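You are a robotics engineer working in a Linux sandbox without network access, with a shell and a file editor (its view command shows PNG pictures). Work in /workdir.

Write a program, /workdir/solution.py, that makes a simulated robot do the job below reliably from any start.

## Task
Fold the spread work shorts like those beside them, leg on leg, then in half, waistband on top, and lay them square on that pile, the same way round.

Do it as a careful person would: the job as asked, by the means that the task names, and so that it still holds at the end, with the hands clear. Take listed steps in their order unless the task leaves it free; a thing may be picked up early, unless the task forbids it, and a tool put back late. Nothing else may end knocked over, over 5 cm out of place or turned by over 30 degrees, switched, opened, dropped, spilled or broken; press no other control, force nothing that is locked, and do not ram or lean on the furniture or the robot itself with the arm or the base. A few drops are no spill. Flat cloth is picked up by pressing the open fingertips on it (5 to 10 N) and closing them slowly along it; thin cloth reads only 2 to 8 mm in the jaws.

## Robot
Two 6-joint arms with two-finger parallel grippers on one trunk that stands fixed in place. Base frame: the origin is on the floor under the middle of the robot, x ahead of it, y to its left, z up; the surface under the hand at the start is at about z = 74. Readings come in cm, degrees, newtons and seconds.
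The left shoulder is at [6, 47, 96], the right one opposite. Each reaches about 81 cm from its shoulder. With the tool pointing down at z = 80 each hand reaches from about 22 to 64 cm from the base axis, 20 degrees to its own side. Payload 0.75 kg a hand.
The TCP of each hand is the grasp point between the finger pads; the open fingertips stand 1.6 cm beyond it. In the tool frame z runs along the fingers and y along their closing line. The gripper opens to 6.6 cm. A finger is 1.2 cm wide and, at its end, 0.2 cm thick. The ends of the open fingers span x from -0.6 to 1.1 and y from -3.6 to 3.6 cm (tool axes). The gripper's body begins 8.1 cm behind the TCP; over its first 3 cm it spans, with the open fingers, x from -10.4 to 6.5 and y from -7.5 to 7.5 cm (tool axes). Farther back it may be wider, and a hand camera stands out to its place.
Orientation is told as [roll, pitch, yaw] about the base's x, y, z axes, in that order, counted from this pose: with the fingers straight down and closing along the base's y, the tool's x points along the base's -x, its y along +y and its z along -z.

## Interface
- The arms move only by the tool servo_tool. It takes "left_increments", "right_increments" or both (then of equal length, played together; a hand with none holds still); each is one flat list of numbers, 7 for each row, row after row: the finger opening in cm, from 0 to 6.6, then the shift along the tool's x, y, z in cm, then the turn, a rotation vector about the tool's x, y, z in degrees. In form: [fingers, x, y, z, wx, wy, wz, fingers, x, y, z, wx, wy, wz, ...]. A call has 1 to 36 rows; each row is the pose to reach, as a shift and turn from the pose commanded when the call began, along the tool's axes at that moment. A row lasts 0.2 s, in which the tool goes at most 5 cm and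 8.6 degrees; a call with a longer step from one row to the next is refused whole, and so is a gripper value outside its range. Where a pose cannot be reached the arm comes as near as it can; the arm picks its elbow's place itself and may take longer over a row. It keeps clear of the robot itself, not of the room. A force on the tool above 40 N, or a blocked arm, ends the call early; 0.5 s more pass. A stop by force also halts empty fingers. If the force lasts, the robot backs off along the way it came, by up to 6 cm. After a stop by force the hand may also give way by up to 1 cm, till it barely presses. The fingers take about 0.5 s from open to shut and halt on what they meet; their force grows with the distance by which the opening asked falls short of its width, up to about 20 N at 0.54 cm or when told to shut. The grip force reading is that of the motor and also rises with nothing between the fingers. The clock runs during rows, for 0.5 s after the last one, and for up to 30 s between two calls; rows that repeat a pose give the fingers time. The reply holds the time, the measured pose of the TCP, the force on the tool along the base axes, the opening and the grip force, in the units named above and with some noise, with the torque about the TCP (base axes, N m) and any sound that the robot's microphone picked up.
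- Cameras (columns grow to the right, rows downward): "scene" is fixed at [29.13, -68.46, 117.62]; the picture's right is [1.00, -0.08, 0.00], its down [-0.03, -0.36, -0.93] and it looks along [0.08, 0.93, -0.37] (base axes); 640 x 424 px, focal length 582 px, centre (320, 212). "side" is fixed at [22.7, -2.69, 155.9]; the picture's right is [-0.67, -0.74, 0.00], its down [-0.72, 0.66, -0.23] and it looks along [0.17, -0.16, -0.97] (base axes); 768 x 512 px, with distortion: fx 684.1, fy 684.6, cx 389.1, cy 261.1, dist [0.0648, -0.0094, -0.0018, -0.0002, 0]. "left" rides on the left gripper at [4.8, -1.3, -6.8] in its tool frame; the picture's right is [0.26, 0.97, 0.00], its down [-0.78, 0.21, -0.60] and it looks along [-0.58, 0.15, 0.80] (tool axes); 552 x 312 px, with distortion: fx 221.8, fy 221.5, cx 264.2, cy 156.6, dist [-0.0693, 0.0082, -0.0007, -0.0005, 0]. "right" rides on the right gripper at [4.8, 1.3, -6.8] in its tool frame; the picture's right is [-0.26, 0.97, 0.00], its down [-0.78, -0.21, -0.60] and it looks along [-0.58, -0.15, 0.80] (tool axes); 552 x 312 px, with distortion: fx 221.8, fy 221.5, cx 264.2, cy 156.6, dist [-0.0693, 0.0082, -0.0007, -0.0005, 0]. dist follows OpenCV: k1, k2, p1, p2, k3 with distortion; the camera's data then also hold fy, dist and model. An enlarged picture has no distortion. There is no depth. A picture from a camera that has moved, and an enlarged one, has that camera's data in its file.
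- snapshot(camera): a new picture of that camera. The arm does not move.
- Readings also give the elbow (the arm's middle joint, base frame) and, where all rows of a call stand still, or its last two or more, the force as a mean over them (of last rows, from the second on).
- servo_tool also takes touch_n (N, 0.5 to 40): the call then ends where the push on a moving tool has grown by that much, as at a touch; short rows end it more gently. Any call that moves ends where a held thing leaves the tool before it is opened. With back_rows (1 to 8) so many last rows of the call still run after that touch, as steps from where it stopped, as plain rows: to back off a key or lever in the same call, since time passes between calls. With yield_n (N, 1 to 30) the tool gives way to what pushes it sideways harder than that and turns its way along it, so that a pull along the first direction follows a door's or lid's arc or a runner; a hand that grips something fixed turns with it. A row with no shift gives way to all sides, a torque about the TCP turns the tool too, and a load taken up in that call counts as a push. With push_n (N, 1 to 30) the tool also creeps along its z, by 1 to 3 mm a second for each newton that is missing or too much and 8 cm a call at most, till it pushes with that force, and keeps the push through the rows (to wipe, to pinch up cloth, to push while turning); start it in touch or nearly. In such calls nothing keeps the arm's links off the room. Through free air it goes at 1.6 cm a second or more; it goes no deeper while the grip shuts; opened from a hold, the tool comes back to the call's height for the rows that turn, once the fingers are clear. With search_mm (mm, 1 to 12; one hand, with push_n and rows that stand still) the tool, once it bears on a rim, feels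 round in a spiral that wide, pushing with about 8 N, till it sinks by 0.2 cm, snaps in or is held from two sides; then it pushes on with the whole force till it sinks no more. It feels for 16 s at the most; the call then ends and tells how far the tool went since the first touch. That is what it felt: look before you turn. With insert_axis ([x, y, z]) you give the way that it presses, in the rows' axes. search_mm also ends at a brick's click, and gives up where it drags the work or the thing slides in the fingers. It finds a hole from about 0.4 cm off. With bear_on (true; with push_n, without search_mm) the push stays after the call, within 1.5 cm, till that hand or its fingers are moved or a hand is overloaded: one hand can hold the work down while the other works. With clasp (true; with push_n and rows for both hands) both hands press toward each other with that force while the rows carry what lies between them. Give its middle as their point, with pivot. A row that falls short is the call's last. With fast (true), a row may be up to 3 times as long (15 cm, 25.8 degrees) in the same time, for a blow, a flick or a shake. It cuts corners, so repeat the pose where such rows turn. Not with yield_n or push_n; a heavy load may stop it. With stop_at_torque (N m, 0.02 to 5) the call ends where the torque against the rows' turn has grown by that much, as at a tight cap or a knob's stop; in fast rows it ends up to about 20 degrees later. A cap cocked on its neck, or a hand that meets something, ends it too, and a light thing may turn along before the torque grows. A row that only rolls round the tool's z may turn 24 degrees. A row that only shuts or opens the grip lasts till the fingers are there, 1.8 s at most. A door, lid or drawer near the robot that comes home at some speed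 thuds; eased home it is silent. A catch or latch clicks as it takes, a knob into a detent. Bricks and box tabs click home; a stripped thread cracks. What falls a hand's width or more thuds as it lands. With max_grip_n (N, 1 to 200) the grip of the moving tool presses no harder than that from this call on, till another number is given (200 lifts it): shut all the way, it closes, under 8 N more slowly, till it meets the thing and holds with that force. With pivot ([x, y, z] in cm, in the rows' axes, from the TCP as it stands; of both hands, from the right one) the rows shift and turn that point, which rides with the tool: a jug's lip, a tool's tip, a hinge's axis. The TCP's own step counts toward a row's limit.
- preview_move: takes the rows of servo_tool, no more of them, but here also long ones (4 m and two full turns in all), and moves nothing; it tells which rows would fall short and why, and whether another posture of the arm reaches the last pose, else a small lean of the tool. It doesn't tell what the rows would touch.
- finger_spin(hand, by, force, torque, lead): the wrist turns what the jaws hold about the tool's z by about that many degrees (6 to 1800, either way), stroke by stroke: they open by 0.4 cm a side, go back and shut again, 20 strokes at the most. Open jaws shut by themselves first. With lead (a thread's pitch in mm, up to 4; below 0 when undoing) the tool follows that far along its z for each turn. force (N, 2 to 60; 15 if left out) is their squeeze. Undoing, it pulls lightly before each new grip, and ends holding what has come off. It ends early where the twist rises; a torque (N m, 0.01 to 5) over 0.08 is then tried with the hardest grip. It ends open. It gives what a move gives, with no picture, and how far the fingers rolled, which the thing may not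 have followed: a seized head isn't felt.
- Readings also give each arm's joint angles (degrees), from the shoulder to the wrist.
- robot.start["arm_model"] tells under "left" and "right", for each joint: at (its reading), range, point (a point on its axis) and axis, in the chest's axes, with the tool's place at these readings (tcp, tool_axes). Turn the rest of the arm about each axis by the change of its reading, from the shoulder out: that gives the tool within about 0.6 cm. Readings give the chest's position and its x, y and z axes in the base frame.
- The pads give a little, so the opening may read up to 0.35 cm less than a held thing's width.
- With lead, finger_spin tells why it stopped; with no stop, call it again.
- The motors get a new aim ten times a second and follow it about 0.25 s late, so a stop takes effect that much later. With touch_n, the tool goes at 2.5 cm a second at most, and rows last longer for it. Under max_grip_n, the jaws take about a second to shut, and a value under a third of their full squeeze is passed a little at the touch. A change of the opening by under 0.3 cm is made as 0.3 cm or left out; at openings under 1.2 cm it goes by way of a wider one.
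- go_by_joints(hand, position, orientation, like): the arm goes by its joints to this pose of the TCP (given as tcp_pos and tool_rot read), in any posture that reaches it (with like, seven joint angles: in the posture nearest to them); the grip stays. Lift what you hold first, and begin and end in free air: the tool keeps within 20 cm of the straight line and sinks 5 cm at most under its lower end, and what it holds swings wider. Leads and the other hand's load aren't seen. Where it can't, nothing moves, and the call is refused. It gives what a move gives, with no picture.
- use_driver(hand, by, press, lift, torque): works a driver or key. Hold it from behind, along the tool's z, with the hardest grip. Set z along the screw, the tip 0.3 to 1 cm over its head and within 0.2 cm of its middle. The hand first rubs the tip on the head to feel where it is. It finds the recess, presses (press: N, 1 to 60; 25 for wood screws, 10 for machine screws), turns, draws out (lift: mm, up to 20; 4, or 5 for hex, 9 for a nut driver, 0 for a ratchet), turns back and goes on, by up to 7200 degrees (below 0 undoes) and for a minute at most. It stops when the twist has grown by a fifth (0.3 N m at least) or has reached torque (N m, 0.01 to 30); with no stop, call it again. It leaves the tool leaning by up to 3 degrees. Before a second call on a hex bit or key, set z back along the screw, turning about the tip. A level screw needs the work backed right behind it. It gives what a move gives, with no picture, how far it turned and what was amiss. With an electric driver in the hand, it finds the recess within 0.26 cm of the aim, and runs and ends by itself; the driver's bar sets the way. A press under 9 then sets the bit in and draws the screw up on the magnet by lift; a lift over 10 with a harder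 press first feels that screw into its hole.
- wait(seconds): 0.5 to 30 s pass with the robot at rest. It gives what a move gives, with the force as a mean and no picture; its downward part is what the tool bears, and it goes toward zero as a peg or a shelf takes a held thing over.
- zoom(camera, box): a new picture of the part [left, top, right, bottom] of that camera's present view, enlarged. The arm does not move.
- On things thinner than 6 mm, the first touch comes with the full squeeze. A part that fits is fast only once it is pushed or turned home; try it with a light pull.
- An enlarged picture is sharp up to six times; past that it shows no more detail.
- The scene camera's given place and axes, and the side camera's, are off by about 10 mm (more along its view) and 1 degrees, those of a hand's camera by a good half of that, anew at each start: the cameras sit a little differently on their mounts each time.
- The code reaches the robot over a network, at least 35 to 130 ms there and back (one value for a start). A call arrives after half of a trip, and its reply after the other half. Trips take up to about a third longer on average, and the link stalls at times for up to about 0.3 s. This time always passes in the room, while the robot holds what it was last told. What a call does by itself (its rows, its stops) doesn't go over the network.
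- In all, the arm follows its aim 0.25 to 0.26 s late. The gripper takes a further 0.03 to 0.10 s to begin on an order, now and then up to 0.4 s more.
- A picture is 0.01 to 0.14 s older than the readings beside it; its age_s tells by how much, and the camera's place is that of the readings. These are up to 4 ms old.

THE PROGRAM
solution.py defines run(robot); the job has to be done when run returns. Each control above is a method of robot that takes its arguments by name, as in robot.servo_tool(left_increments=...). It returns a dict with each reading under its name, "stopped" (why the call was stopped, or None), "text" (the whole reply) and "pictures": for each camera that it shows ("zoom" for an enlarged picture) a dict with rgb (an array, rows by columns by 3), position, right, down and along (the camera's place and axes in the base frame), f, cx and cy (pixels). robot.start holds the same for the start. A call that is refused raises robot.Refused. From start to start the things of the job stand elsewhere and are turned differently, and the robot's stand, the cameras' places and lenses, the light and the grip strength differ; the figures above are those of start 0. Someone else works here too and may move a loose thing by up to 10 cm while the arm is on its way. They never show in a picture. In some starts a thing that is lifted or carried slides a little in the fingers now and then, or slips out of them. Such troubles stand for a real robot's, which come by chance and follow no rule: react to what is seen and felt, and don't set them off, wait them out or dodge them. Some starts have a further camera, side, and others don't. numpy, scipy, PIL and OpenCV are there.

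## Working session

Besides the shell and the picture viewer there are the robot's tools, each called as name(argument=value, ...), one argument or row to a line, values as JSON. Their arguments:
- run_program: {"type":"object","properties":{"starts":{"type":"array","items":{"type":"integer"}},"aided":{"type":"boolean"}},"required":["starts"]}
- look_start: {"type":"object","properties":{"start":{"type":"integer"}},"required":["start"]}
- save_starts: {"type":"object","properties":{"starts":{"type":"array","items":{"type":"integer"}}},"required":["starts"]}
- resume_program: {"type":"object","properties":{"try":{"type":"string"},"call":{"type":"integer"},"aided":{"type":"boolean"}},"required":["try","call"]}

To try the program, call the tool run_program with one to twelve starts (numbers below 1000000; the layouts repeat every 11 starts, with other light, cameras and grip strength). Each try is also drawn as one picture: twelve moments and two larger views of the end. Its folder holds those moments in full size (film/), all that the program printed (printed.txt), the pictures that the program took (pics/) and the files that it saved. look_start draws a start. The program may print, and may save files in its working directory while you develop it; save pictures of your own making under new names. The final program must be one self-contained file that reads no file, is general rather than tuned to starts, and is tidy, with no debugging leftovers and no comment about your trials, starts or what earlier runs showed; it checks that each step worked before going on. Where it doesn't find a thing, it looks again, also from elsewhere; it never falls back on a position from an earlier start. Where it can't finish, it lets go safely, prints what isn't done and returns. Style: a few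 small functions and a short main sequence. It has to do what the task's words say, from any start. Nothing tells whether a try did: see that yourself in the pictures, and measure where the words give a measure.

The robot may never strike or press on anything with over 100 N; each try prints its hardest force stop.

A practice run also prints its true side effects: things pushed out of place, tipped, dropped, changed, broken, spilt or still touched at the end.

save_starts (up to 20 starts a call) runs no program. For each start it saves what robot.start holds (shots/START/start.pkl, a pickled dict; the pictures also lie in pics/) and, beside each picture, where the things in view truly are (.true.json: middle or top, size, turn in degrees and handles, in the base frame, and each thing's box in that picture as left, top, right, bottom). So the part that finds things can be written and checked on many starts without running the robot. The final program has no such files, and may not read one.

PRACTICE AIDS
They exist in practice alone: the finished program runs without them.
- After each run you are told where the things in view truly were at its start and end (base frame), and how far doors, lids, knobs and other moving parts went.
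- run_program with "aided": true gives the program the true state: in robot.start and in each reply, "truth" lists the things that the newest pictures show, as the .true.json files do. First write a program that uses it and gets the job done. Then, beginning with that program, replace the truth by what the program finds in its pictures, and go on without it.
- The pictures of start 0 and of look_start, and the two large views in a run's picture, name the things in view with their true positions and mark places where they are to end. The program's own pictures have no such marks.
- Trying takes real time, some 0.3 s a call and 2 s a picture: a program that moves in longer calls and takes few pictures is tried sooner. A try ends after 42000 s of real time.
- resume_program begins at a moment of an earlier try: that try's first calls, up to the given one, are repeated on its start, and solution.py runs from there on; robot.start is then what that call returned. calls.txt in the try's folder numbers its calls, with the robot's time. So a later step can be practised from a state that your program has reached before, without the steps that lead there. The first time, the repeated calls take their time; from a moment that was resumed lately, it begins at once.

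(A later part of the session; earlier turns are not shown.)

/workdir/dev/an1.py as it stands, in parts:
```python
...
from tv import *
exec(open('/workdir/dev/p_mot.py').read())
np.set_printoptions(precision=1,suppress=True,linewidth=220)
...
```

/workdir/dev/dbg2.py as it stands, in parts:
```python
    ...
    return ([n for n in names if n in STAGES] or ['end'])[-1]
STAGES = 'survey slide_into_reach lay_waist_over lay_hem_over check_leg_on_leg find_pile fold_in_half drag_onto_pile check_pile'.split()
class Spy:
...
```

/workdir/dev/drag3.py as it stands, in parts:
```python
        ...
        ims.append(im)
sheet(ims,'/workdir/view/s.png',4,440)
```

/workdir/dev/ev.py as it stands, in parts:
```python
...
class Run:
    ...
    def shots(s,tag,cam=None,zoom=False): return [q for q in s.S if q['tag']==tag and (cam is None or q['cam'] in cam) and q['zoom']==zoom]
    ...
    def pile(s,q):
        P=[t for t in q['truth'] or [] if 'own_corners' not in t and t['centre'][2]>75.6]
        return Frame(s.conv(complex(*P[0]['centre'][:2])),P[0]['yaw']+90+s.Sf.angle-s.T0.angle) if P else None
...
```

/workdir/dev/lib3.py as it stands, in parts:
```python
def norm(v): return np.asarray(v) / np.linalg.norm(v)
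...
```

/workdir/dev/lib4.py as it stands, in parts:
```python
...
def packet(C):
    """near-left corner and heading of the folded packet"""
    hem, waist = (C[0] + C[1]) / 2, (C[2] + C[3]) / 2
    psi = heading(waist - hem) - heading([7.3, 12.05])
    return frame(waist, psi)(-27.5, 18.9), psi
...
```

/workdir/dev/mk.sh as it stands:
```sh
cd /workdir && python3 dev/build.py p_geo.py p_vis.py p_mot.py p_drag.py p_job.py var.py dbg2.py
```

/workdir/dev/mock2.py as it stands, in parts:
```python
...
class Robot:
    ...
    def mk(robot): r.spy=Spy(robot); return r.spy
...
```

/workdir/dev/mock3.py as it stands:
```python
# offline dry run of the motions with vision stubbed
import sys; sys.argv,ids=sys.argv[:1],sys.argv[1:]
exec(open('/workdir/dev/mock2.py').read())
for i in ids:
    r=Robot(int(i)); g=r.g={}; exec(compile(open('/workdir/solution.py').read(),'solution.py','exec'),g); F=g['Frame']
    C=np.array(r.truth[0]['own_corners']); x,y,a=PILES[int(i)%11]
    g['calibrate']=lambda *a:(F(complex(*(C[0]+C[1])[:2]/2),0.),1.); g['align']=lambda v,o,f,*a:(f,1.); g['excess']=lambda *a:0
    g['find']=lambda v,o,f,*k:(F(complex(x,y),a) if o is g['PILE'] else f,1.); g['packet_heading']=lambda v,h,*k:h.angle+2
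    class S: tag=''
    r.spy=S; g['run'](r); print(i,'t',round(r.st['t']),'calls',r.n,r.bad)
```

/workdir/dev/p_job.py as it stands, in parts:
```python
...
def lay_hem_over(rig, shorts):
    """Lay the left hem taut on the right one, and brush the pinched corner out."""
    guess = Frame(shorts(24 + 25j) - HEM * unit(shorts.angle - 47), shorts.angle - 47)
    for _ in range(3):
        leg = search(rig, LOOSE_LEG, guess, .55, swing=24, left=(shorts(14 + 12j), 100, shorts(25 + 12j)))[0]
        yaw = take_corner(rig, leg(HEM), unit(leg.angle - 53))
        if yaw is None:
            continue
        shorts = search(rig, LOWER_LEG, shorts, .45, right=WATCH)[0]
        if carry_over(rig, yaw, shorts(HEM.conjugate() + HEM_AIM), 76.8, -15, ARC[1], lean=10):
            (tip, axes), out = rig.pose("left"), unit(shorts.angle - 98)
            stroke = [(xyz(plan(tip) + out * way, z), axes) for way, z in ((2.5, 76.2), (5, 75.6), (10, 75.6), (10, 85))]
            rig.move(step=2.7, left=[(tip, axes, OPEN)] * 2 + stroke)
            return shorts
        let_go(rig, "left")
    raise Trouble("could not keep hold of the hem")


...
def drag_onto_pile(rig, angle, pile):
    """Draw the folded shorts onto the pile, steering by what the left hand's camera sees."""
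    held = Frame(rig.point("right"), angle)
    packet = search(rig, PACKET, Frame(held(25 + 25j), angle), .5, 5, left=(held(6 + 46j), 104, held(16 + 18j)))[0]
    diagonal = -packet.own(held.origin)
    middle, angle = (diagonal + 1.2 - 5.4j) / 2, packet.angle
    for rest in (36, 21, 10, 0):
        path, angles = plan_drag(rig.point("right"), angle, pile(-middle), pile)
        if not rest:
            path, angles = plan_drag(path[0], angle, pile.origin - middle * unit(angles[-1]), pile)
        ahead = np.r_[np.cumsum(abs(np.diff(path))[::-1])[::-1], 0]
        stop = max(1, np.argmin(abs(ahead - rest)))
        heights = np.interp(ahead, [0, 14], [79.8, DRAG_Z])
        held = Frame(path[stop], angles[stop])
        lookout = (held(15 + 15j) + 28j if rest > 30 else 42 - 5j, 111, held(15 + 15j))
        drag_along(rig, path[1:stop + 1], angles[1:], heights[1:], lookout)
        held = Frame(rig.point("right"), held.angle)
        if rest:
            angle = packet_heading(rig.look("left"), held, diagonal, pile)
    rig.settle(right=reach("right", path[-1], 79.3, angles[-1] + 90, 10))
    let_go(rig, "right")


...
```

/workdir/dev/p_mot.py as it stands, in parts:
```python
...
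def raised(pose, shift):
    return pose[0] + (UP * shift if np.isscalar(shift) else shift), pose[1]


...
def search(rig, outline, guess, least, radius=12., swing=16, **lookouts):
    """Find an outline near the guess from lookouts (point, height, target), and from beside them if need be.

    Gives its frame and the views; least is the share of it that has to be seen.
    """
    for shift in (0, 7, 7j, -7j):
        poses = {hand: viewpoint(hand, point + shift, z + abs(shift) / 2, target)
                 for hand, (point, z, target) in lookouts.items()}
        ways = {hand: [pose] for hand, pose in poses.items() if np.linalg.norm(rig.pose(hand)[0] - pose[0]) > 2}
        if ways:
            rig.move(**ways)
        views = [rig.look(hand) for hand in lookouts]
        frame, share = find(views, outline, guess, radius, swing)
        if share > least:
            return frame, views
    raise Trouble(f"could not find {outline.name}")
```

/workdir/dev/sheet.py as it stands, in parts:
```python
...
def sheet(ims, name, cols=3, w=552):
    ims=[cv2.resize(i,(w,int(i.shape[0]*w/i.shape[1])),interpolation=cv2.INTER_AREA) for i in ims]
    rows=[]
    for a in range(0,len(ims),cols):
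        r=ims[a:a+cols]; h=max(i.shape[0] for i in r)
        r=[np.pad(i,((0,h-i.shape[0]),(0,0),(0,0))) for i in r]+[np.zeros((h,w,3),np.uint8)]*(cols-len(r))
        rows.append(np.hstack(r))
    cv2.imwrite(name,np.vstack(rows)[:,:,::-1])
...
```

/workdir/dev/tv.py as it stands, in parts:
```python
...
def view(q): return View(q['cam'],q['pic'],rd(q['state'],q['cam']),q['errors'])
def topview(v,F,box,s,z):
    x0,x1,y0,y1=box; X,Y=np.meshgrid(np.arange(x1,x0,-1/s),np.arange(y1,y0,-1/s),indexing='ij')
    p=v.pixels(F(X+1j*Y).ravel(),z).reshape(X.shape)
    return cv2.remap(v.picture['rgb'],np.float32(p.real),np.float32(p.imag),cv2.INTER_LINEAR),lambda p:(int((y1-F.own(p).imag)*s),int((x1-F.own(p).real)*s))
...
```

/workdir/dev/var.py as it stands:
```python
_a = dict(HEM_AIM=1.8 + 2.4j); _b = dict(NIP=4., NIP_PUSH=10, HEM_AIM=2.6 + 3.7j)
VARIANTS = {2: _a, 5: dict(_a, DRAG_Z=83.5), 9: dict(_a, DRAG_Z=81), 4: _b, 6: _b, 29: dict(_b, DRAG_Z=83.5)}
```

```bash
cd /workdir && sed -i 's/else 42 - 5j, 111,/else 38 + 2j, 110,/; s/unit(shorts.angle - 98)/unit(shorts.angle - 95)/' dev/p_job.py && python3 - <<'EOF'
p='/workdir/dev/p_mot.py'; s=open(p).read()
s=s.replace('''        ways = {hand: [pose] for hand, pose in poses.items() if np.linalg.norm(rig.pose(hand)[0] - pose[0]) > 2}
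''','''        ways = {hand: [raised(rig.pose(hand), max(0., 83 - rig.pose(hand)[0][2])), pose]
                for hand, pose in poses.items() if np.linalg.norm(rig.pose(hand)[0] - pose[0]) > 2}
''')
open(p,'w').write(s)
EOF
sh dev/mk.sh && python3 dev/mock3.py 0 1 7
```

```text
0 t 99 calls 43 []
1 t 94 calls 43 []
7 t 96 calls 43 []
```

run_program(
  starts=[0,1,2,3,4,5,6,7,8,9,10,29],
  aided=true,
)

```text
start 0: the program ran to its end; ended at 115 s after 82 calls; force stops 0; side effects: none; picture: runs/016_start0/film.png
truly, at the start (base frame, cm): blue work shorts middle [46.3, -8.0, 74.3], its own corners (two of the hem, then the upper outer ends) [[22.5, 23.7, 74.7], [22.5, -39.7, 74.6], [70.4, -27.9, 74.7], [70.4, 11.4, 75.1]], the middle of its top edge [70.5, -8.0, 74.2], 100% lying open
truly, at the end (base frame, cm): blue work shorts middle [50.5, -57.9, 78.1], its own corners (two of the hem, then the upper outer ends) [[53.4, -71.6, 77.7], [56.6, -74.5, 77.5], [66.3, -65.8, 77.5], [64.4, -64.4, 79.3]], the middle of its top edge [67.9, -46.5, 78.5], 32% lying open; folded blue shorts middle [53.7, -60.1, 76.4], turned -95.0 degrees; folded blue shorts middle [51.7, -59.5, 74.8], turned -97.0 degrees

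start 1: the program ran to its end; ended at 53 s after 49 calls; force stops 0; side effects: none; picture: runs/016_start1/film.png
truly, at the start (base frame, cm): blue work shorts middle [51.3, 12.0, 74.3], its own corners (two of the hem, then the upper outer ends) [[27.5, 43.7, 74.7], [27.5, -19.7, 74.6], [75.4, -7.9, 74.7], [75.4, 31.4, 75.1]], the middle of its top edge [75.5, 12.0, 74.2], 100% lying open
truly, at the end (base frame, cm): blue work shorts middle [46.4, 28.3, 74.3], its own corners (two of the hem, then the upper outer ends) [[23.6, 59.9, 74.2], [25.2, -5.4, 74.5], [70.8, 9.7, 74.5], [68.1, 48.8, 75.0]], the middle of its top edge [69.7, 29.4, 74.2], 98% lying open; folded blue shorts middle [55.5, -39.8, 76.4], turned -75.0 degrees
The job is not done: could not slide the shorts into reach

start 2: the program ran to its end; ended at 107 s after 81 calls; force stops 0; side effects: none; picture: runs/016_start2/film.png
truly, at the start (base frame, cm): blue work shorts middle [46.3, 12.0, 74.3], its own corners (two of the hem, then the upper outer ends) [[22.5, 43.7, 74.7], [22.5, -19.7, 74.6], [70.4, -7.9, 74.7], [70.4, 31.4, 75.1]], the middle of its top edge [70.5, 12.0, 74.2], 100% lying open
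truly, at the end (base frame, cm): blue work shorts middle [45.8, -40.2, 78.1], its own corners (two of the hem, then the upper outer ends) [[48.0, -57.6, 77.4], [46.9, -57.8, 79.0], [60.7, -48.0, 77.4], [57.4, -51.1, 79.4]], the middle of its top edge [63.8, -33.3, 79.5], 32% lying open; folded blue shorts middle [49.2, -42.6, 76.4], turned -105.0 degrees; folded blue shorts middle [48.1, -41.2, 74.8], turned -107.0 degrees

start 3: the program ran to its end; ended at 52 s after 49 calls; force stops 0; side effects: none; picture: runs/016_start3/film.png
truly, at the start (base frame, cm): blue work shorts middle [42.6, 2.1, 74.3], its own corners (two of the hem, then the upper outer ends) [[19.0, 33.9, 74.6], [18.6, -29.5, 74.6], [66.6, -17.9, 74.7], [66.8, 21.4, 75.1]], the middle of its top edge [66.8, 1.9, 74.2], 100% lying open
truly, at the end (base frame, cm): blue work shorts middle [43.5, 27.9, 74.2], its own corners (two of the hem, then the upper outer ends) [[22.2, 60.1, 74.2], [17.6, -2.0, 74.5], [65.3, 6.2, 74.5], [69.0, 45.5, 75.0]], the middle of its top edge [67.3, 26.0, 74.2], 100% lying open
The job is not done: could not slide the shorts into reach

start 4: the program ran to its end; ended at 120 s after 87 calls; force stops 0; side effects: none; picture: runs/016_start4/film.png
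truly, at the start (base frame, cm): blue work shorts middle [51.3, 12.0, 74.3], its own corners (two of the hem, then the upper outer ends) [[27.5, 43.7, 74.7], [27.5, -19.7, 74.6], [75.5, -7.8, 74.7], [75.4, 31.5, 75.1]], the middle of its top edge [75.5, 12.0, 74.2], 100% lying open
truly, at the end (base frame, cm): blue work shorts middle [47.7, -41.8, 78.0], its own corners (two of the hem, then the upper outer ends) [[48.5, -58.0, 77.2], [51.6, -58.5, 77.5], [64.5, -46.3, 77.4], [62.4, -49.2, 79.8]], the middle of its top edge [65.0, -31.0, 79.4], 33% lying open; folded blue shorts middle [52.0, -43.3, 76.4], turned -89.0 degrees; folded blue shorts middle [50.0, -43.6, 74.8], turned -92.0 degrees

start 5: the program ran to its end; ended at 118 s after 82 calls; force stops 0; side effects: none; picture: runs/016_start5/film.png
truly, at the start (base frame, cm): blue work shorts middle [46.3, 7.0, 74.3], its own corners (two of the hem, then the upper outer ends) [[22.5, 38.7, 74.7], [22.5, -24.7, 74.6], [70.5, -12.8, 74.7], [70.4, 26.5, 75.1]], the middle of its top edge [70.5, 7.0, 74.2], 100% lying open
truly, at the end (base frame, cm): blue work shorts middle [50.4, -45.0, 78.1], its own corners (two of the hem, then the upper outer ends) [[52.7, -58.1, 77.3], [54.4, -62.4, 77.5], [66.5, -51.5, 77.4], [63.2, -54.1, 79.0]], the middle of its top edge [68.1, -35.5, 79.7], 32% lying open; folded blue shorts middle [54.0, -48.7, 76.4], turned -105.0 degrees; folded blue shorts middle [53.0, -47.3, 74.8], turned -108.0 degrees

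start 6: the program ran to its end; ended at 51 s after 49 calls; force stops 0; side effects: none; picture: runs/016_start6/film.png
truly, at the start (base frame, cm): blue work shorts middle [43.1, 7.4, 74.3], its own corners (two of the hem, then the upper outer ends) [[19.8, 39.4, 74.7], [18.9, -24.0, 74.6], [67.0, -12.8, 74.7], [67.5, 26.5, 75.1]], the middle of its top edge [67.3, 7.0, 74.2], 100% lying open
truly, at the end (base frame, cm): blue work shorts middle [44.8, 26.4, 74.2], its own corners (two of the hem, then the upper outer ends) [[23.9, 59.3, 74.2], [18.4, -3.0, 74.5], [66.2, 4.2, 74.5], [70.7, 43.4, 75.0]], the middle of its top edge [68.5, 23.9, 74.2], 100% lying open
The job is not done: could not slide the shorts into reach

start 7: the program ran to its end; ended at 113 s after 81 calls; force stops 0; side effects: none; picture: runs/016_start7/film.png
truly, at the start (base frame, cm): blue work shorts middle [46.3, 7.0, 74.3], its own corners (two of the hem, then the upper outer ends) [[22.5, 38.7, 74.7], [22.5, -24.7, 74.6], [70.5, -12.8, 74.7], [70.4, 26.5, 75.1]], the middle of its top edge [70.5, 7.0, 74.2], 100% lying open
truly, at the end (base frame, cm): blue work shorts middle [47.1, -42.9, 78.1], its own corners (two of the hem, then the upper outer ends) [[44.3, -58.3, 77.3], [47.0, -60.8, 77.4], [61.1, -52.9, 77.4], [58.9, -53.6, 79.3]], the middle of its top edge [66.6, -36.8, 79.4], 32% lying open; folded blue shorts middle [49.8, -45.9, 76.4], turned -109.0 degrees; folded blue shorts middle [49.0, -44.2, 74.8], turned -112.0 degrees

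start 8: the program ran to its end; ended at 122 s after 82 calls; force stops 0; side effects: none; picture: runs/016_start8/film.png
truly, at the start (base frame, cm): blue work shorts middle [46.3, -8.0, 74.3], its own corners (two of the hem, then the upper outer ends) [[22.5, 23.7, 74.7], [22.5, -39.7, 74.6], [70.4, -27.9, 74.7], [70.4, 11.4, 75.1]], the middle of its top edge [70.5, -8.0, 74.2], 100% lying open; folded blue shorts middle [43.8, -64.2, 76.4], turned -89.0 degrees; folded blue shorts middle [41.8, -64.4, 74.8], turned -92.0 degrees
truly, at the end (base frame, cm): blue work shorts middle [42.5, -57.3, 77.6], its own corners (two of the hem, then the upper outer ends) [[47.0, -73.7, 77.3], [60.9, -53.2, 74.5], [60.0, -45.4, 75.0], [55.9, -65.0, 79.0]], the middle of its top edge [53.0, -45.9, 77.9], 38% lying open; folded blue shorts middle [43.8, -64.2, 76.4], turned -89.0 degrees; folded blue shorts middle [41.8, -64.4, 74.8], turned -92.0 degrees
The job is not done: the shorts do not lie square on the pile

start 9: the program ran to its end; ended at 106 s after 81 calls; force stops 0; side effects: none; picture: runs/016_start9/film.png
truly, at the start (base frame, cm): blue work shorts middle [46.3, 7.0, 74.3], its own corners (two of the hem, then the upper outer ends) [[22.5, 38.7, 74.7], [22.5, -24.7, 74.6], [70.5, -12.8, 74.7], [70.4, 26.5, 75.1]], the middle of its top edge [70.5, 7.0, 74.2], 100% lying open
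truly, at the end (base frame, cm): blue work shorts middle [40.0, -44.7, 78.2], its own corners (two of the hem, then the upper outer ends) [[43.1, -52.1, 77.3], [45.1, -61.8, 77.4], [56.5, -50.3, 77.5], [53.6, -52.9, 79.5]], the middle of its top edge [56.7, -34.4, 79.4], 31% lying open; folded blue shorts middle [43.6, -47.4, 76.4], turned -97.0 degrees; folded blue shorts middle [41.8, -46.6, 74.8], turned -100.0 degrees

start 10: the program ran to its end; ended at 110 s after 82 calls; force stops 0; side effects: none; picture: runs/016_start10/film.png
truly, at the start (base frame, cm): blue work shorts middle [46.3, 7.0, 74.3], its own corners (two of the hem, then the upper outer ends) [[22.5, 38.7, 74.7], [22.5, -24.7, 74.6], [70.5, -12.8, 74.7], [70.4, 26.5, 75.1]], the middle of its top edge [70.5, 7.0, 74.2], 100% lying open
truly, at the end (base frame, cm): blue work shorts middle [37.9, -41.3, 78.0], its own corners (two of the hem, then the upper outer ends) [[39.6, -57.5, 77.4], [41.6, -58.3, 78.0], [53.5, -49.3, 77.4], [52.3, -49.7, 79.3]], the middle of its top edge [56.3, -31.2, 79.3], 32% lying open; folded blue shorts middle [40.9, -44.2, 76.4], turned -99.0 degrees; folded blue shorts middle [39.3, -43.2, 74.8], turned -101.0 degrees

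start 29: the program ran to its end; ended at 125 s after 88 calls; force stops 0; side effects: none; picture: runs/016_start29/film.png
truly, at the start (base frame, cm): blue work shorts middle [46.3, 7.0, 74.3], its own corners (two of the hem, then the upper outer ends) [[22.5, 38.7, 74.7], [22.5, -24.7, 74.6], [70.5, -12.8, 74.7], [70.4, 26.5, 75.1]], the middle of its top edge [70.5, 7.0, 74.2], 100% lying open
truly, at the end (base frame, cm): blue work shorts middle [45.4, -42.8, 77.8], its own corners (two of the hem, then the upper outer ends) [[42.7, -59.6, 76.8], [46.5, -59.0, 77.4], [61.4, -50.5, 77.4], [56.9, -53.9, 79.9]], the middle of its top edge [64.1, -37.6, 79.6], 33% lying open; folded blue shorts middle [49.8, -45.9, 76.4], turned -109.0 degrees; folded blue shorts middle [49.0, -44.2, 74.8], turned -112.0 degrees
```

```bash
cd /workdir
grep -h RESULT runs/016_start*/log.txt; cat > dev/ends.py <<'EOF'
# ends.py run-prefix : top view of the end state with the pile's true box, and the oblique zoom
import sys; sys.path.insert(0,'/workdir/dev')
from ev import *
import os
ims=[]
for d in sorted(glob.glob(f'/workdir/runs/{sys.argv[1]}_start*'),key=lambda d:int(d.split('start')[-1])):
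    n=os.path.basename(d)
    if sys.argv[2:] and n.split('start')[-1] not in sys.argv[2:]: continue
    r=Run(n); Q=r.shots('check_pile',['right'])
    if not Q: continue
    P=r.pile(Q[0]); im,f=topview(view(Q[0]),P,(-20,20,-20,20),8,78.5)
    cv2.polylines(im,[np.array([f(P(p)) for p in (13.9+15.85j,13.9-15.85j,-13.9-15.85j,-13.9+15.85j)])],True,(255,0,0),1)
    cv2.putText(im,n[4:],(4,14),0,.5,(255,0,0),1); z=[q for q in r.S if q['zoom']][-1]['pic']['rgb']; z=cv2.resize(z,(457,320),interpolation=cv2.INTER_AREA)[:,68:388]
    ims+=[im,z]
sheet(ims,'/workdir/view/s.png',6,320)
EOF
python3 dev/ends.py 016
```

```text
RESULT F((53.7-60.1j),-5.0) [ 0.7-11.5j  4.1-14.1j 13.  -4.6j 11.  -3.4j 13. +14.8j] rect [  4.1-14.1j  13. +14.8j -15.6+14.3j -15.5-12.j ] top 80.6 0.3
RESULT F((55.5-39.8j),15.0) [ -5. +104.6j -20.4 +41.1j  27.6 +43.9j  35.1 +82.3j  31.6 +63.2j] rect [-20.4 +41.1j  27.6 +43.9j  35.1 +82.3j  -5. +104.6j] top 76.7 1.0
RESULT F((40.9-44.2j),-9.0) [ 0.8-13.3j  2.9-13.8j 13.2 -3.1j 12.1 -3.6j 13.2+15.2j] rect [  2.9-13.8j  13. +15.4j -15.3+15.j  -15.8-13.j ] top 80.3 0.3
RESULT F((49.2-42.6j),-15.0) [ 2.7-14.8j  1.7-15.3j 12.5 -2.2j 10.1 -6.1j 11.7+12.8j] rect [  2.6-14.9j  11.6+14.5j -14.5+15.5j -16.7-13.4j] top 80.0 0.3
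RESULT F((49.8-45.9j),-19.0) [-2.3-15.3j  1.1-13.5j 12.5 -0.6j  9.3 -5.3j 10.8+12.5j] rect [  1.1-13.5j  10.9+14.8j -16.1+14.9j -18.3-14.5j] top 79.9 0.3
RESULT F((52-43.3j),1.0) [-3.8-14.6j -0.7-15.2j 12.4 -3.2j 10.3 -6.1j 13.2+12.1j] rect [ 11.2 -6.5j  13.1+13.6j -14.2+15.3j -18.7-13.j ] top 80.1 0.3
RESULT F((54-48.7j),-15.0) [ 1.2 -9.4j  3.9-13.1j 12.8 +0.5j 10.3 -2.8j 10.2+16.4j] rect [  3.9-13.1j  10.1+17.6j -18.3+12.2j -15.1-12.j ] top 81.2 0.3
RESULT F((49.8-45.9j),-19.0) [-1.2-13.5j  2.2-15.j  13.  -2.9j 11.1 -4.3j 12.9+14.1j] rect [  2.2-15.j   12.9+14.9j -14.8+14.7j -16.5-12.3j] top 81.1 0.3
RESULT F((43.8-64.2j),1.0) [ 3.  -9.6j 17.3+10.7j 16.5+18.5j 12.1 -1.j   9.5+18.1j] rect [-12.2-13.6j  12.6 -1.2j   9. +25.2j -18.3+11.2j] top 80.1 0.4
RESULT F((43.6-47.4j),-7.0) [ 0.1 -4.7j  3.2-14.1j 13.2 -1.3j 10.6 -4.2j 11.4+14.5j] rect [  3.2-14.1j  11.4+16.j  -15.6+14.3j -15.6-11.5j] top 80.9 0.3
```

View /workdir/view/s.png

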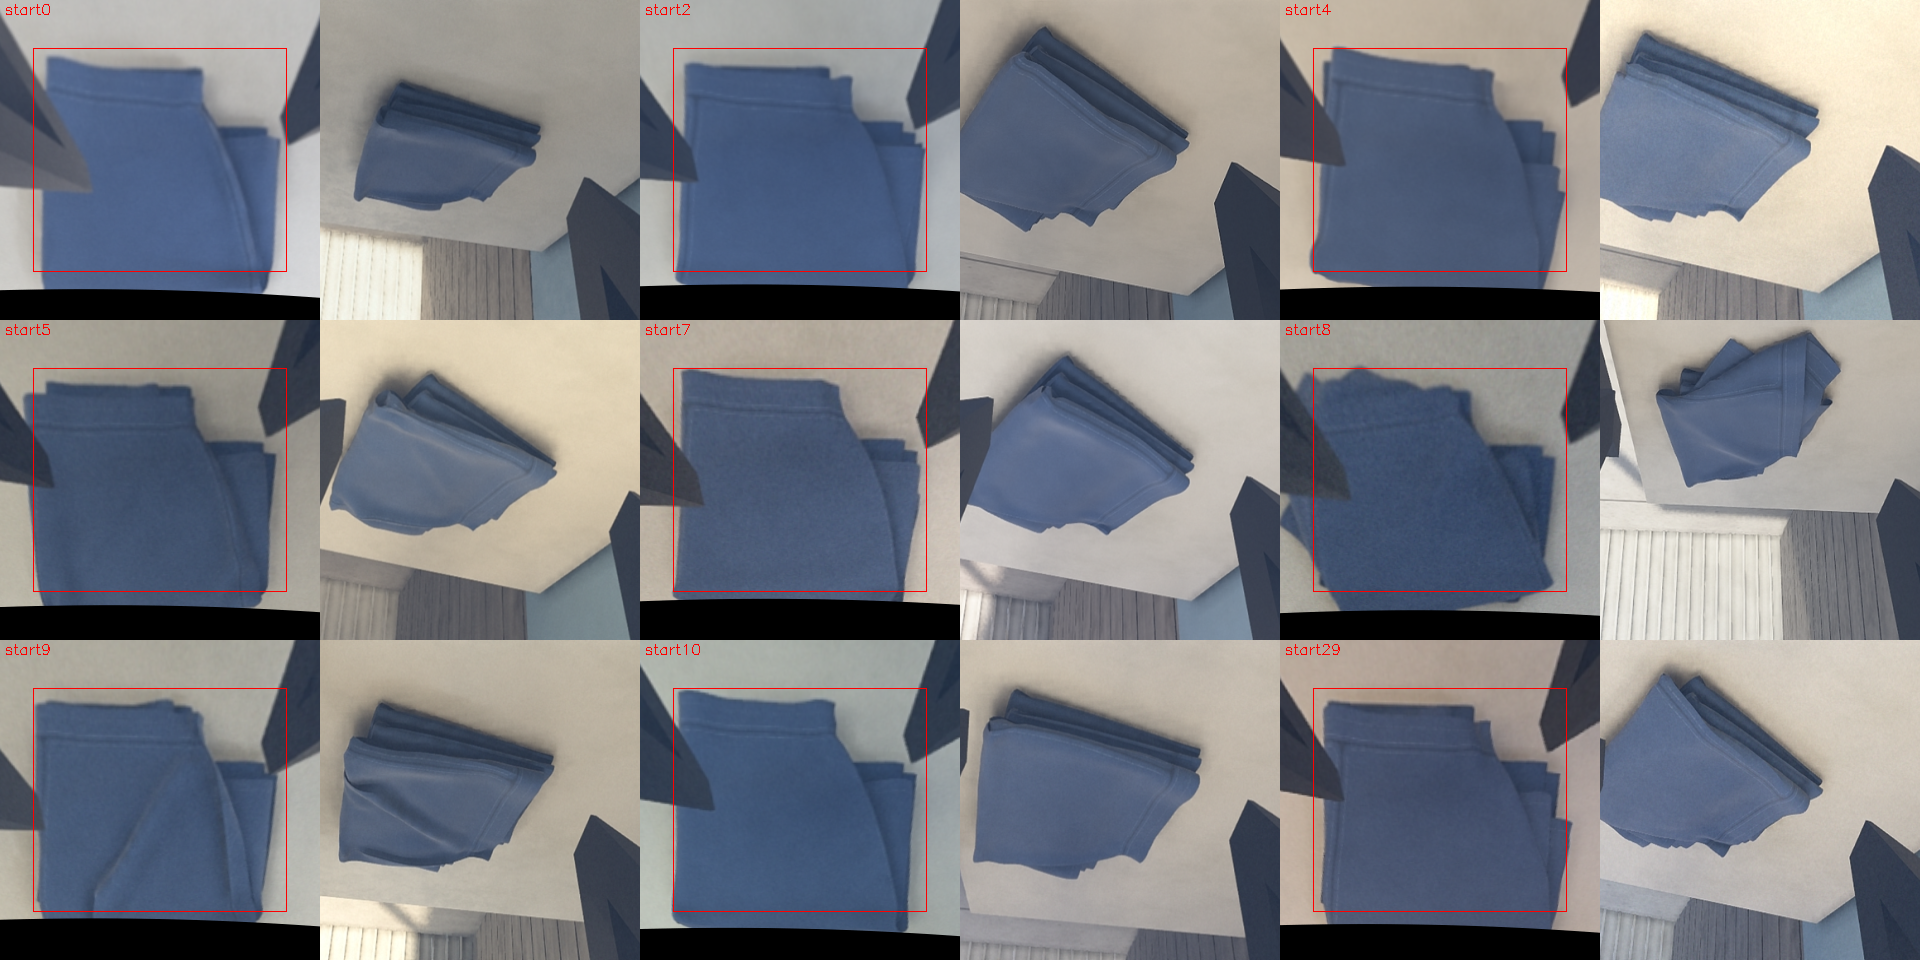

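```bash
cd /workdir && for s in 1 3 6; do echo == $s; grep -E "^> (find|survey)|push" runs/016_start$s/log.txt | cut -c1-130; done; echo; grep -E "^> (find|survey)|push" runs/016_start{4,29}/log.txt -h| cut -c1-130 | grep -E "spread|survey|gap=6"
```

```text
== 1
> survey F((28.5+11.8j),-1.1)
  #21 t=21.3 (3.2) n=13 L [45.9 45.2 74.1] rot=[ -2   1 -60] F=[ 8 -5  8] gap=6.6 push 
> find the spread shorts (F((22.9+25.4j),4.7) 0.6)
  #28 t=30.0 (2.0) n=7 L [45.9 45.7 74. ] rot=[ -4   3 -66] F=[-8 -2  9] gap=6.57 push 
> find the spread shorts (F((22.9+26j),4.0) 0.6)
  #35 t=38.6 (2.1) n=7 L [45.9 45.6 74. ] rot=[ -4   3 -64] F=[-9  0  6] gap=6.6 push 
> find the spread shorts (F((23+26j),4.1) 0.7)
  #42 t=47.1 (2.1) n=7 L [46.2 45.6 74. ] rot=[ -4   3 -64] F=[-9  0  6] gap=6.6 push 
> find the spread shorts (F((23.1+26.1j),4.2) 0.6)
== 3
> survey F((19.9+2.1j),-1.0)
  #21 t=21.6 (3.8) n=16 L [46.3 44.9 74.4] rot=[ -2  -1 -60] F=[ 5 -5  9] gap=6.6 push 
> find the spread shorts (F((20.5+28.8j),-5.3) 0.6)
  #28 t=30.2 (2.0) n=7 L [45.7 45.6 74.3] rot=[ -2   1 -57] F=[ 4 -4  9] gap=6.6 push 
> find the spread shorts (F((20.5+29.4j),-4.9) 0.6)
  #35 t=38.4 (2.0) n=7 L [45.5 45.6 74.3] rot=[ -2   1 -58] F=[-8 -4 12] gap=6.6 push 
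> find the spread shorts (F((20.5+29.6j),-4.7) 0.6)
  #42 t=46.7 (2.0) n=7 L [45.7 45.4 74.4] rot=[ -3   1 -56] F=[-10   2  10] gap=6.57 push 
> find the spread shorts (F((20.6+29.6j),-4.6) 0.6)
== 6
> survey F((19.6+8.2j),-0.1)
  #21 t=20.8 (3.4) n=14 L [46.4 44.8 74.1] rot=[  0  -4 -59] F=[ 0 -4 11] gap=6.59 push 
> find the spread shorts (F((20.7+28.5j),-5.0) 0.6)
  #28 t=29.0 (1.9) n=7 L [45.5 45.6 74.1] rot=[ -1  -2 -55] F=[ 6 -3  6] gap=6.59 push 
> find the spread shorts (F((20.8+29j),-5.0) 0.7)
  #35 t=37.3 (2.1) n=7 L [45.4 45.6 74.1] rot=[  0  -3 -54] F=[ 7 -4  5] gap=6.59 push 
> find the spread shorts (F((20.8+29.1j),-4.7) 0.6)
  #42 t=45.5 (2.0) n=7 L [45.3 45.4 74.1] rot=[ -1  -2 -55] F=[ 6 -4  5] gap=6.59 push 
> find the spread shorts (F((20.7+29.1j),-4.5) 0.6)

> survey F((27.4+12j),0.6)
  #21 t=20.2 (3.1) n=13 L [46.4 45.  74.3] rot=[  3   0 -64] F=[ 8 -5 10] gap=6.59 push 
> find the spread shorts (F((23.2+25.7j),3.0) 0.7)
> survey F((23.2+7.1j),0.5)
  #21 t=20.0 (3.4) n=14 L [46.4 44.8 74.3] rot=[  1  -1 -60] F=[ 7 -5 11] gap=6.61 push 
> find the spread shorts (F((22.3+26.8j),-0.4) 0.7)
```

```bash
cd /workdir; wc -l dev/p_*.py; cat dev/p_job.py
```

```text
   54 dev/p_drag.py
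  117 dev/p_geo.py
  223 dev/p_job.py
  152 dev/p_mot.py
  193 dev/p_vis.py
  739 total
# ---------------------------------------------------------------- the job

SURVEY = [(30 + 26j, 112, 46 + 10j), (48 + 40j, 104, 42 + 8j), (28 + 20j, 92, 50 + 16j),
          (54 + 24j, 97, 50 + 2j), (36 + 44j, 96, 52 + 22j)]
WORKPLACE = Frame(22 + 27.5j, 0.)
WATCH = (42 - 20j, 104, 47 + 8j)
EMPTY = .06
NIP, NIP_INSET, NIP_PUSH = 3.2, 1.3, 7
WAIST_AIM, HEM_AIM, ARC = .7 - .3j, 2.2 + 3.1j, (12, 16)
FOLD_PUSH, DRAG_Z, WEAK = 9, 82., 0.


def survey(rig):
    """Look at the spread shorts from many sides, to find them and the errors of both arms."""
    for _ in range(3):
        views = [rig.look(hand) for hand in HANDS]
        for point, z, target in SURVEY:
            rig.move(left=[viewpoint("left", point, z, target)],
                     right=[viewpoint("right", point.conjugate(), z, target.conjugate())])
            views += [rig.look(hand) for hand in HANDS]
        shorts, agreement = calibrate(views, SPREAD, vote(views, SPREAD, Frame(23, 0), 30, 32), rig.errors)
        if agreement > .88 and align(views, SPREAD, shorts)[1] > .7:
            return shorts
        rig.errors.update({hand: np.zeros(12) for hand in HANDS})
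    raise Trouble("could not find the spread shorts")


def find_spread(rig, guess):
    return search(rig, SPREAD, guess, .5, left=(guess(21 + 15j), 100, guess(34 + 9j)), right=WATCH)[0]


def slide_into_reach(rig, shorts):
    """Slide the shorts under the fingertips to where the left hand reaches all their corners."""
    spot = 23.5 + 18j
    for _ in range(4):
        if abs(shorts(24) - WORKPLACE(24)) < 2 and abs(shorts.angle - WORKPLACE.angle) < 3.5:
            return shorts
        tip, axes = touch_down(rig, {"left": reach("left", shorts(spot), TABLE_Z, -60, level=True)}, OPEN)["left"]
        shift, turn = WORKPLACE(spot) - shorts(spot), rotation(UP * (WORKPLACE.angle - shorts.angle))
        rig.move(push=4, step=2.8, left=[(tip, axes)] * 6 + [(tip + xyz(shift + unit(heading(shift))), turn @ axes)])
        rig.move(left=[raised(rig.pose("left"), 8)])
        shorts = find_spread(rig, WORKPLACE)
    raise Trouble("could not slide the shorts into reach")


def take_corner(rig, corner, inward):
    """Pinch a corner with the left hand and lift it a little; gives the hand's yaw, or None if it is empty."""
    middle = corner + inward * (NIP_INSET + NIP / 2)
    yaw = outward("left", middle)
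    yaw += wrap(heading(inward) - 90 - yaw, 180)
    axes = reach("left", corner, TABLE_Z, yaw, level=True)[1]
    pinch(rig, {"left": (xyz(middle, TABLE_Z), axes)}, NIP, NIP_PUSH, inward * NIP / 2)
    rig.move(left=[raised(rig.pose("left"), 3.5)] * 2)
    if rig.gap("left") > EMPTY:
        return yaw
    let_go(rig, "left")


def carry_over(rig, yaw, goal, z, goal_yaw, height, lean=0.):
    """Carry the held corner in an arc to the goal; tells whether it is still held there."""
    start, way = rig.pose("left")[0], []
    for phase in np.linspace(0, np.pi, 15)[1:]:
        s = (1 - np.cos(phase)) / 2
        turned = yaw + (goal_yaw - yaw) * s
        tip, axes = reach("left", plan(start) + (goal - plan(start)) * s,
                          start[2] + (z - start[2]) * s + (height - 1.5) * np.sin(phase), turned)
        way.append((tip, rotation(xyz(1j * unit(turned)) * lean * s) @ axes))
    rig.move(left=way)
    if rig.gap("left") > EMPTY:
        rig.settle(left=way[-1])
    return rig.gap("left") > EMPTY


def lay_waist_over(rig, shorts):
    """Lay the left corner of the waistband on the right one."""
    inward = -.6 - .8j
    for _ in range(3):
        yaw = take_corner(rig, shorts(WAIST), inward * unit(shorts.angle))
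        if yaw is not None:
            shorts = search(rig, LOWER_LEG, shorts, .45, right=WATCH)[0]
            goal = shorts((WAIST + inward * (NIP_INSET + NIP)).conjugate() + WAIST_AIM)
            held = carry_over(rig, yaw, goal, 77.3, -28, ARC[0])
            let_go(rig, "left")
            if held:
                return shorts
        shorts = find_spread(rig, shorts)
    raise Trouble("could not keep hold of the waistband")


def lay_hem_over(rig, shorts):
    """Lay the left hem taut on the right one, and brush the pinched corner out."""
    guess = Frame(shorts(24 + 25j) - HEM * unit(shorts.angle - 47), shorts.angle - 47)
    for _ in range(3):
        leg = search(rig, LOOSE_LEG, guess, .55, swing=24, left=(shorts(14 + 12j), 100, shorts(25 + 12j)))[0]
        yaw = take_corner(rig, leg(HEM), unit(leg.angle - 53))
        if yaw is None:
            continue
        shorts = search(rig, LOWER_LEG, shorts, .45, right=WATCH)[0]
        if carry_over(rig, yaw, shorts(HEM.conjugate() + HEM_AIM), 76.8, -15, ARC[1], lean=10):
            (tip, axes), out = rig.pose("left"), unit(shorts.angle - 95)
            stroke = [(xyz(plan(tip) + out * way, z), axes) for way, z in ((2.5, 76.2), (5, 75.6), (10, 75.6), (10, 85))]
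            rig.move(step=2.7, left=[(tip, axes, OPEN)] * 2 + stroke)
            return shorts
        let_go(rig, "left")
    raise Trouble("could not keep hold of the hem")


def check_leg_on_leg(rig, shorts):
    """Make sure that the legs lie on each other; gives the place of the lower one."""
    seen, views = search(rig, LEG_ON_LEG, shorts, .4, left=(shorts(14 + 6j), 102, shorts(25 - 8j)), right=WATCH)
    if excess(views, LEG_ON_LEG, seen) > 5.5:
        raise Trouble("the legs do not lie on each other")
    return shorts if abs(seen(FOLD - 15j) - shorts(FOLD - 15j)) < 3 else seen


def find_pile(rig):
    pile = search(rig, PILE, Frame(47 - 50j, 0), .45, 26, 32, right=(28 - 48j, 108, 48 - 48j))[0]
    return search(rig, PILE, pile, .65, right=(pile(-9), 106, pile(0)))[0]


def both_hands(point, angle, z, width, level=False):
    """Poses for holding the half fold, the left hand at this point and the right one beside it."""
    return {"left": reach("left", point, z, angle - 90, 25, level),
            "right": reach("right", point - 1j * width * unit(angle), z, angle + 90, 10, level)}


def move_both(rig, poses, **how):
    return rig.move(**{hand: [pose[hand] for pose in poses] for hand in HANDS}, **how)


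def fold_in_half(rig, shorts):
    """Lift the shorts by the line of the half fold and lay them down waistband up; the right hand holds on."""
    inner, width = shorts(FOLD - 1j * INNER_GRASP), OUTER_GRASP - INNER_GRASP
    move_both(rig, [both_hands(inner, shorts.angle, 90, width, True)])
    for attempt in range(3):
        pinch(rig, both_hands(inner, shorts.angle, TABLE_Z + .3, width, True), OPEN, FOLD_PUSH)
        rise = [both_hands(inner + 1.4 * k * unit(shorts.angle), shorts.angle, 75 + 3.2 * k, width + .6) for k in range(10)]
        move_both(rig, rise[1:3])
        if min(map(rig.gap, HANDS)) > (.4, .3, EMPTY)[attempt]:
            break
        move_both(rig, [rise[1], raised_both(rise[0], 1.5)])
        let_go(rig, *HANDS)
    else:
        raise Trouble("could not pinch the half fold")
    end, angle = 38 + 13j, 8.
    hanging = [both_hands(end + 27 * (1 - s) * unit(angle), angle, 77.5 + 25.5 * max(0, 1 - s / .92), width + .6)
               for s in np.linspace(0, 1, 19)]
    move_both(rig, rise[3:])
    move_both(rig, hanging[:1] * 2, step=3)
    move_both(rig, hanging[1:])
    if min(map(rig.gap, HANDS)) < EMPTY:
        raise Trouble("the shorts slipped out of a hand while being folded in half")
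    let_go(rig, "left")
    return angle


def raised_both(poses, height):
    return {hand: raised(pose, height) for hand, pose in poses.items()}


def drag_along(rig, path, angles, heights, lookout):
    """Lead the held corner along the path while the left hand goes to its lookout."""
    (tip, axes), (to_tip, to_axes) = rig.pose("left"), viewpoint("left", *lookout)
    rig.move(right=[reach("right", point, z, angle + 90, 10) for point, angle, z in zip(path, angles, heights)],
             left=[(tip + (to_tip - tip) * s, rotation(turn_of(to_axes @ axes.T) * s) @ axes)
                   for s in np.linspace(0, 1, len(path) + 1)[1:]])
    if rig.gap("right") < EMPTY:
        raise Trouble("the folded shorts slipped out of the hand")


def drag_onto_pile(rig, angle, pile):
    """Draw the folded shorts onto the pile, steering by what the left hand's camera sees."""
    held = Frame(rig.point("right"), angle)
    packet = search(rig, PACKET, Frame(held(25 + 25j), angle), .5, 5, left=(held(6 + 46j), 104, held(16 + 18j)))[0]
    diagonal = -packet.own(held.origin)
    middle, angle = (diagonal + 1.2 - 5.4j) / 2, packet.angle
    for rest in (36, 21, 10, 0):
        path, angles = plan_drag(rig.point("right"), angle, pile(-middle), pile)
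        if not rest:
            path, angles = plan_drag(path[0], angle, pile.origin - middle * unit(angles[-1]), pile)
        ahead = np.r_[np.cumsum(abs(np.diff(path))[::-1])[::-1], 0]
        stop = max(1, np.argmin(abs(ahead - rest)))
        heights = np.interp(ahead, [0, 14], [79.8, DRAG_Z])
        held = Frame(path[stop], angles[stop])
        lookout = (held(15 + 15j) + 28j if rest > 30 else 38 + 2j, 110, held(15 + 15j))
        drag_along(rig, path[1:stop + 1], angles[1:], heights[1:], lookout)
        held = Frame(rig.point("right"), held.angle)
        if rest:
            angle = packet_heading(rig.look("left"), held, diagonal, pile)
    rig.settle(right=reach("right", path[-1], 79.3, angles[-1] + 90, 10))
    let_go(rig, "right")


def packet_heading(view, held, diagonal, pile):
    """How the folded shorts have swung about the held corner, judged by their edges beside the pile."""
    points, normals, doubt = view.edges(PACKET.z)
    keep = (doubt < .8) & ((abs(pile.own(points).real) > 16) | (abs(pile.own(points).imag) > 18))
    angles, scores = held.angle + np.arange(-20, 20.1, .5), []
    for angle in angles:
        frame = Frame(held.origin + diagonal * unit(angle), angle)
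        good, index = PACKET.pair(frame, points[keep], normals[keep], 3)
        scores.append(np.exp(-(PACKET.misfit(frame, points[keep][good], index) / 1.2) ** 2).sum())
    return angles[np.argmax(scores - .01 * (angles - held.angle) ** 2)]


def check_pile(rig, pile):
    seen, views = search(rig, PILE, pile, .3, 6, 8, right=(pile(-9), 106, pile(0)))
    if excess(views, PILE, seen) > 4:
        raise Trouble("the shorts do not lie square on the pile")


def run(robot):
    rig = Rig(robot)
    try:
        shorts = slide_into_reach(rig, survey(rig))
        shorts = lay_hem_over(rig, lay_waist_over(rig, shorts))
        shorts = check_leg_on_leg(rig, shorts)
        pile = find_pile(rig)
        drag_onto_pile(rig, fold_in_half(rig, shorts), pile)
        check_pile(rig, pile)
    except (Trouble, robot.Refused) as trouble:
        print("The job is not done:", trouble)
        let_go(rig, *HANDS)
```

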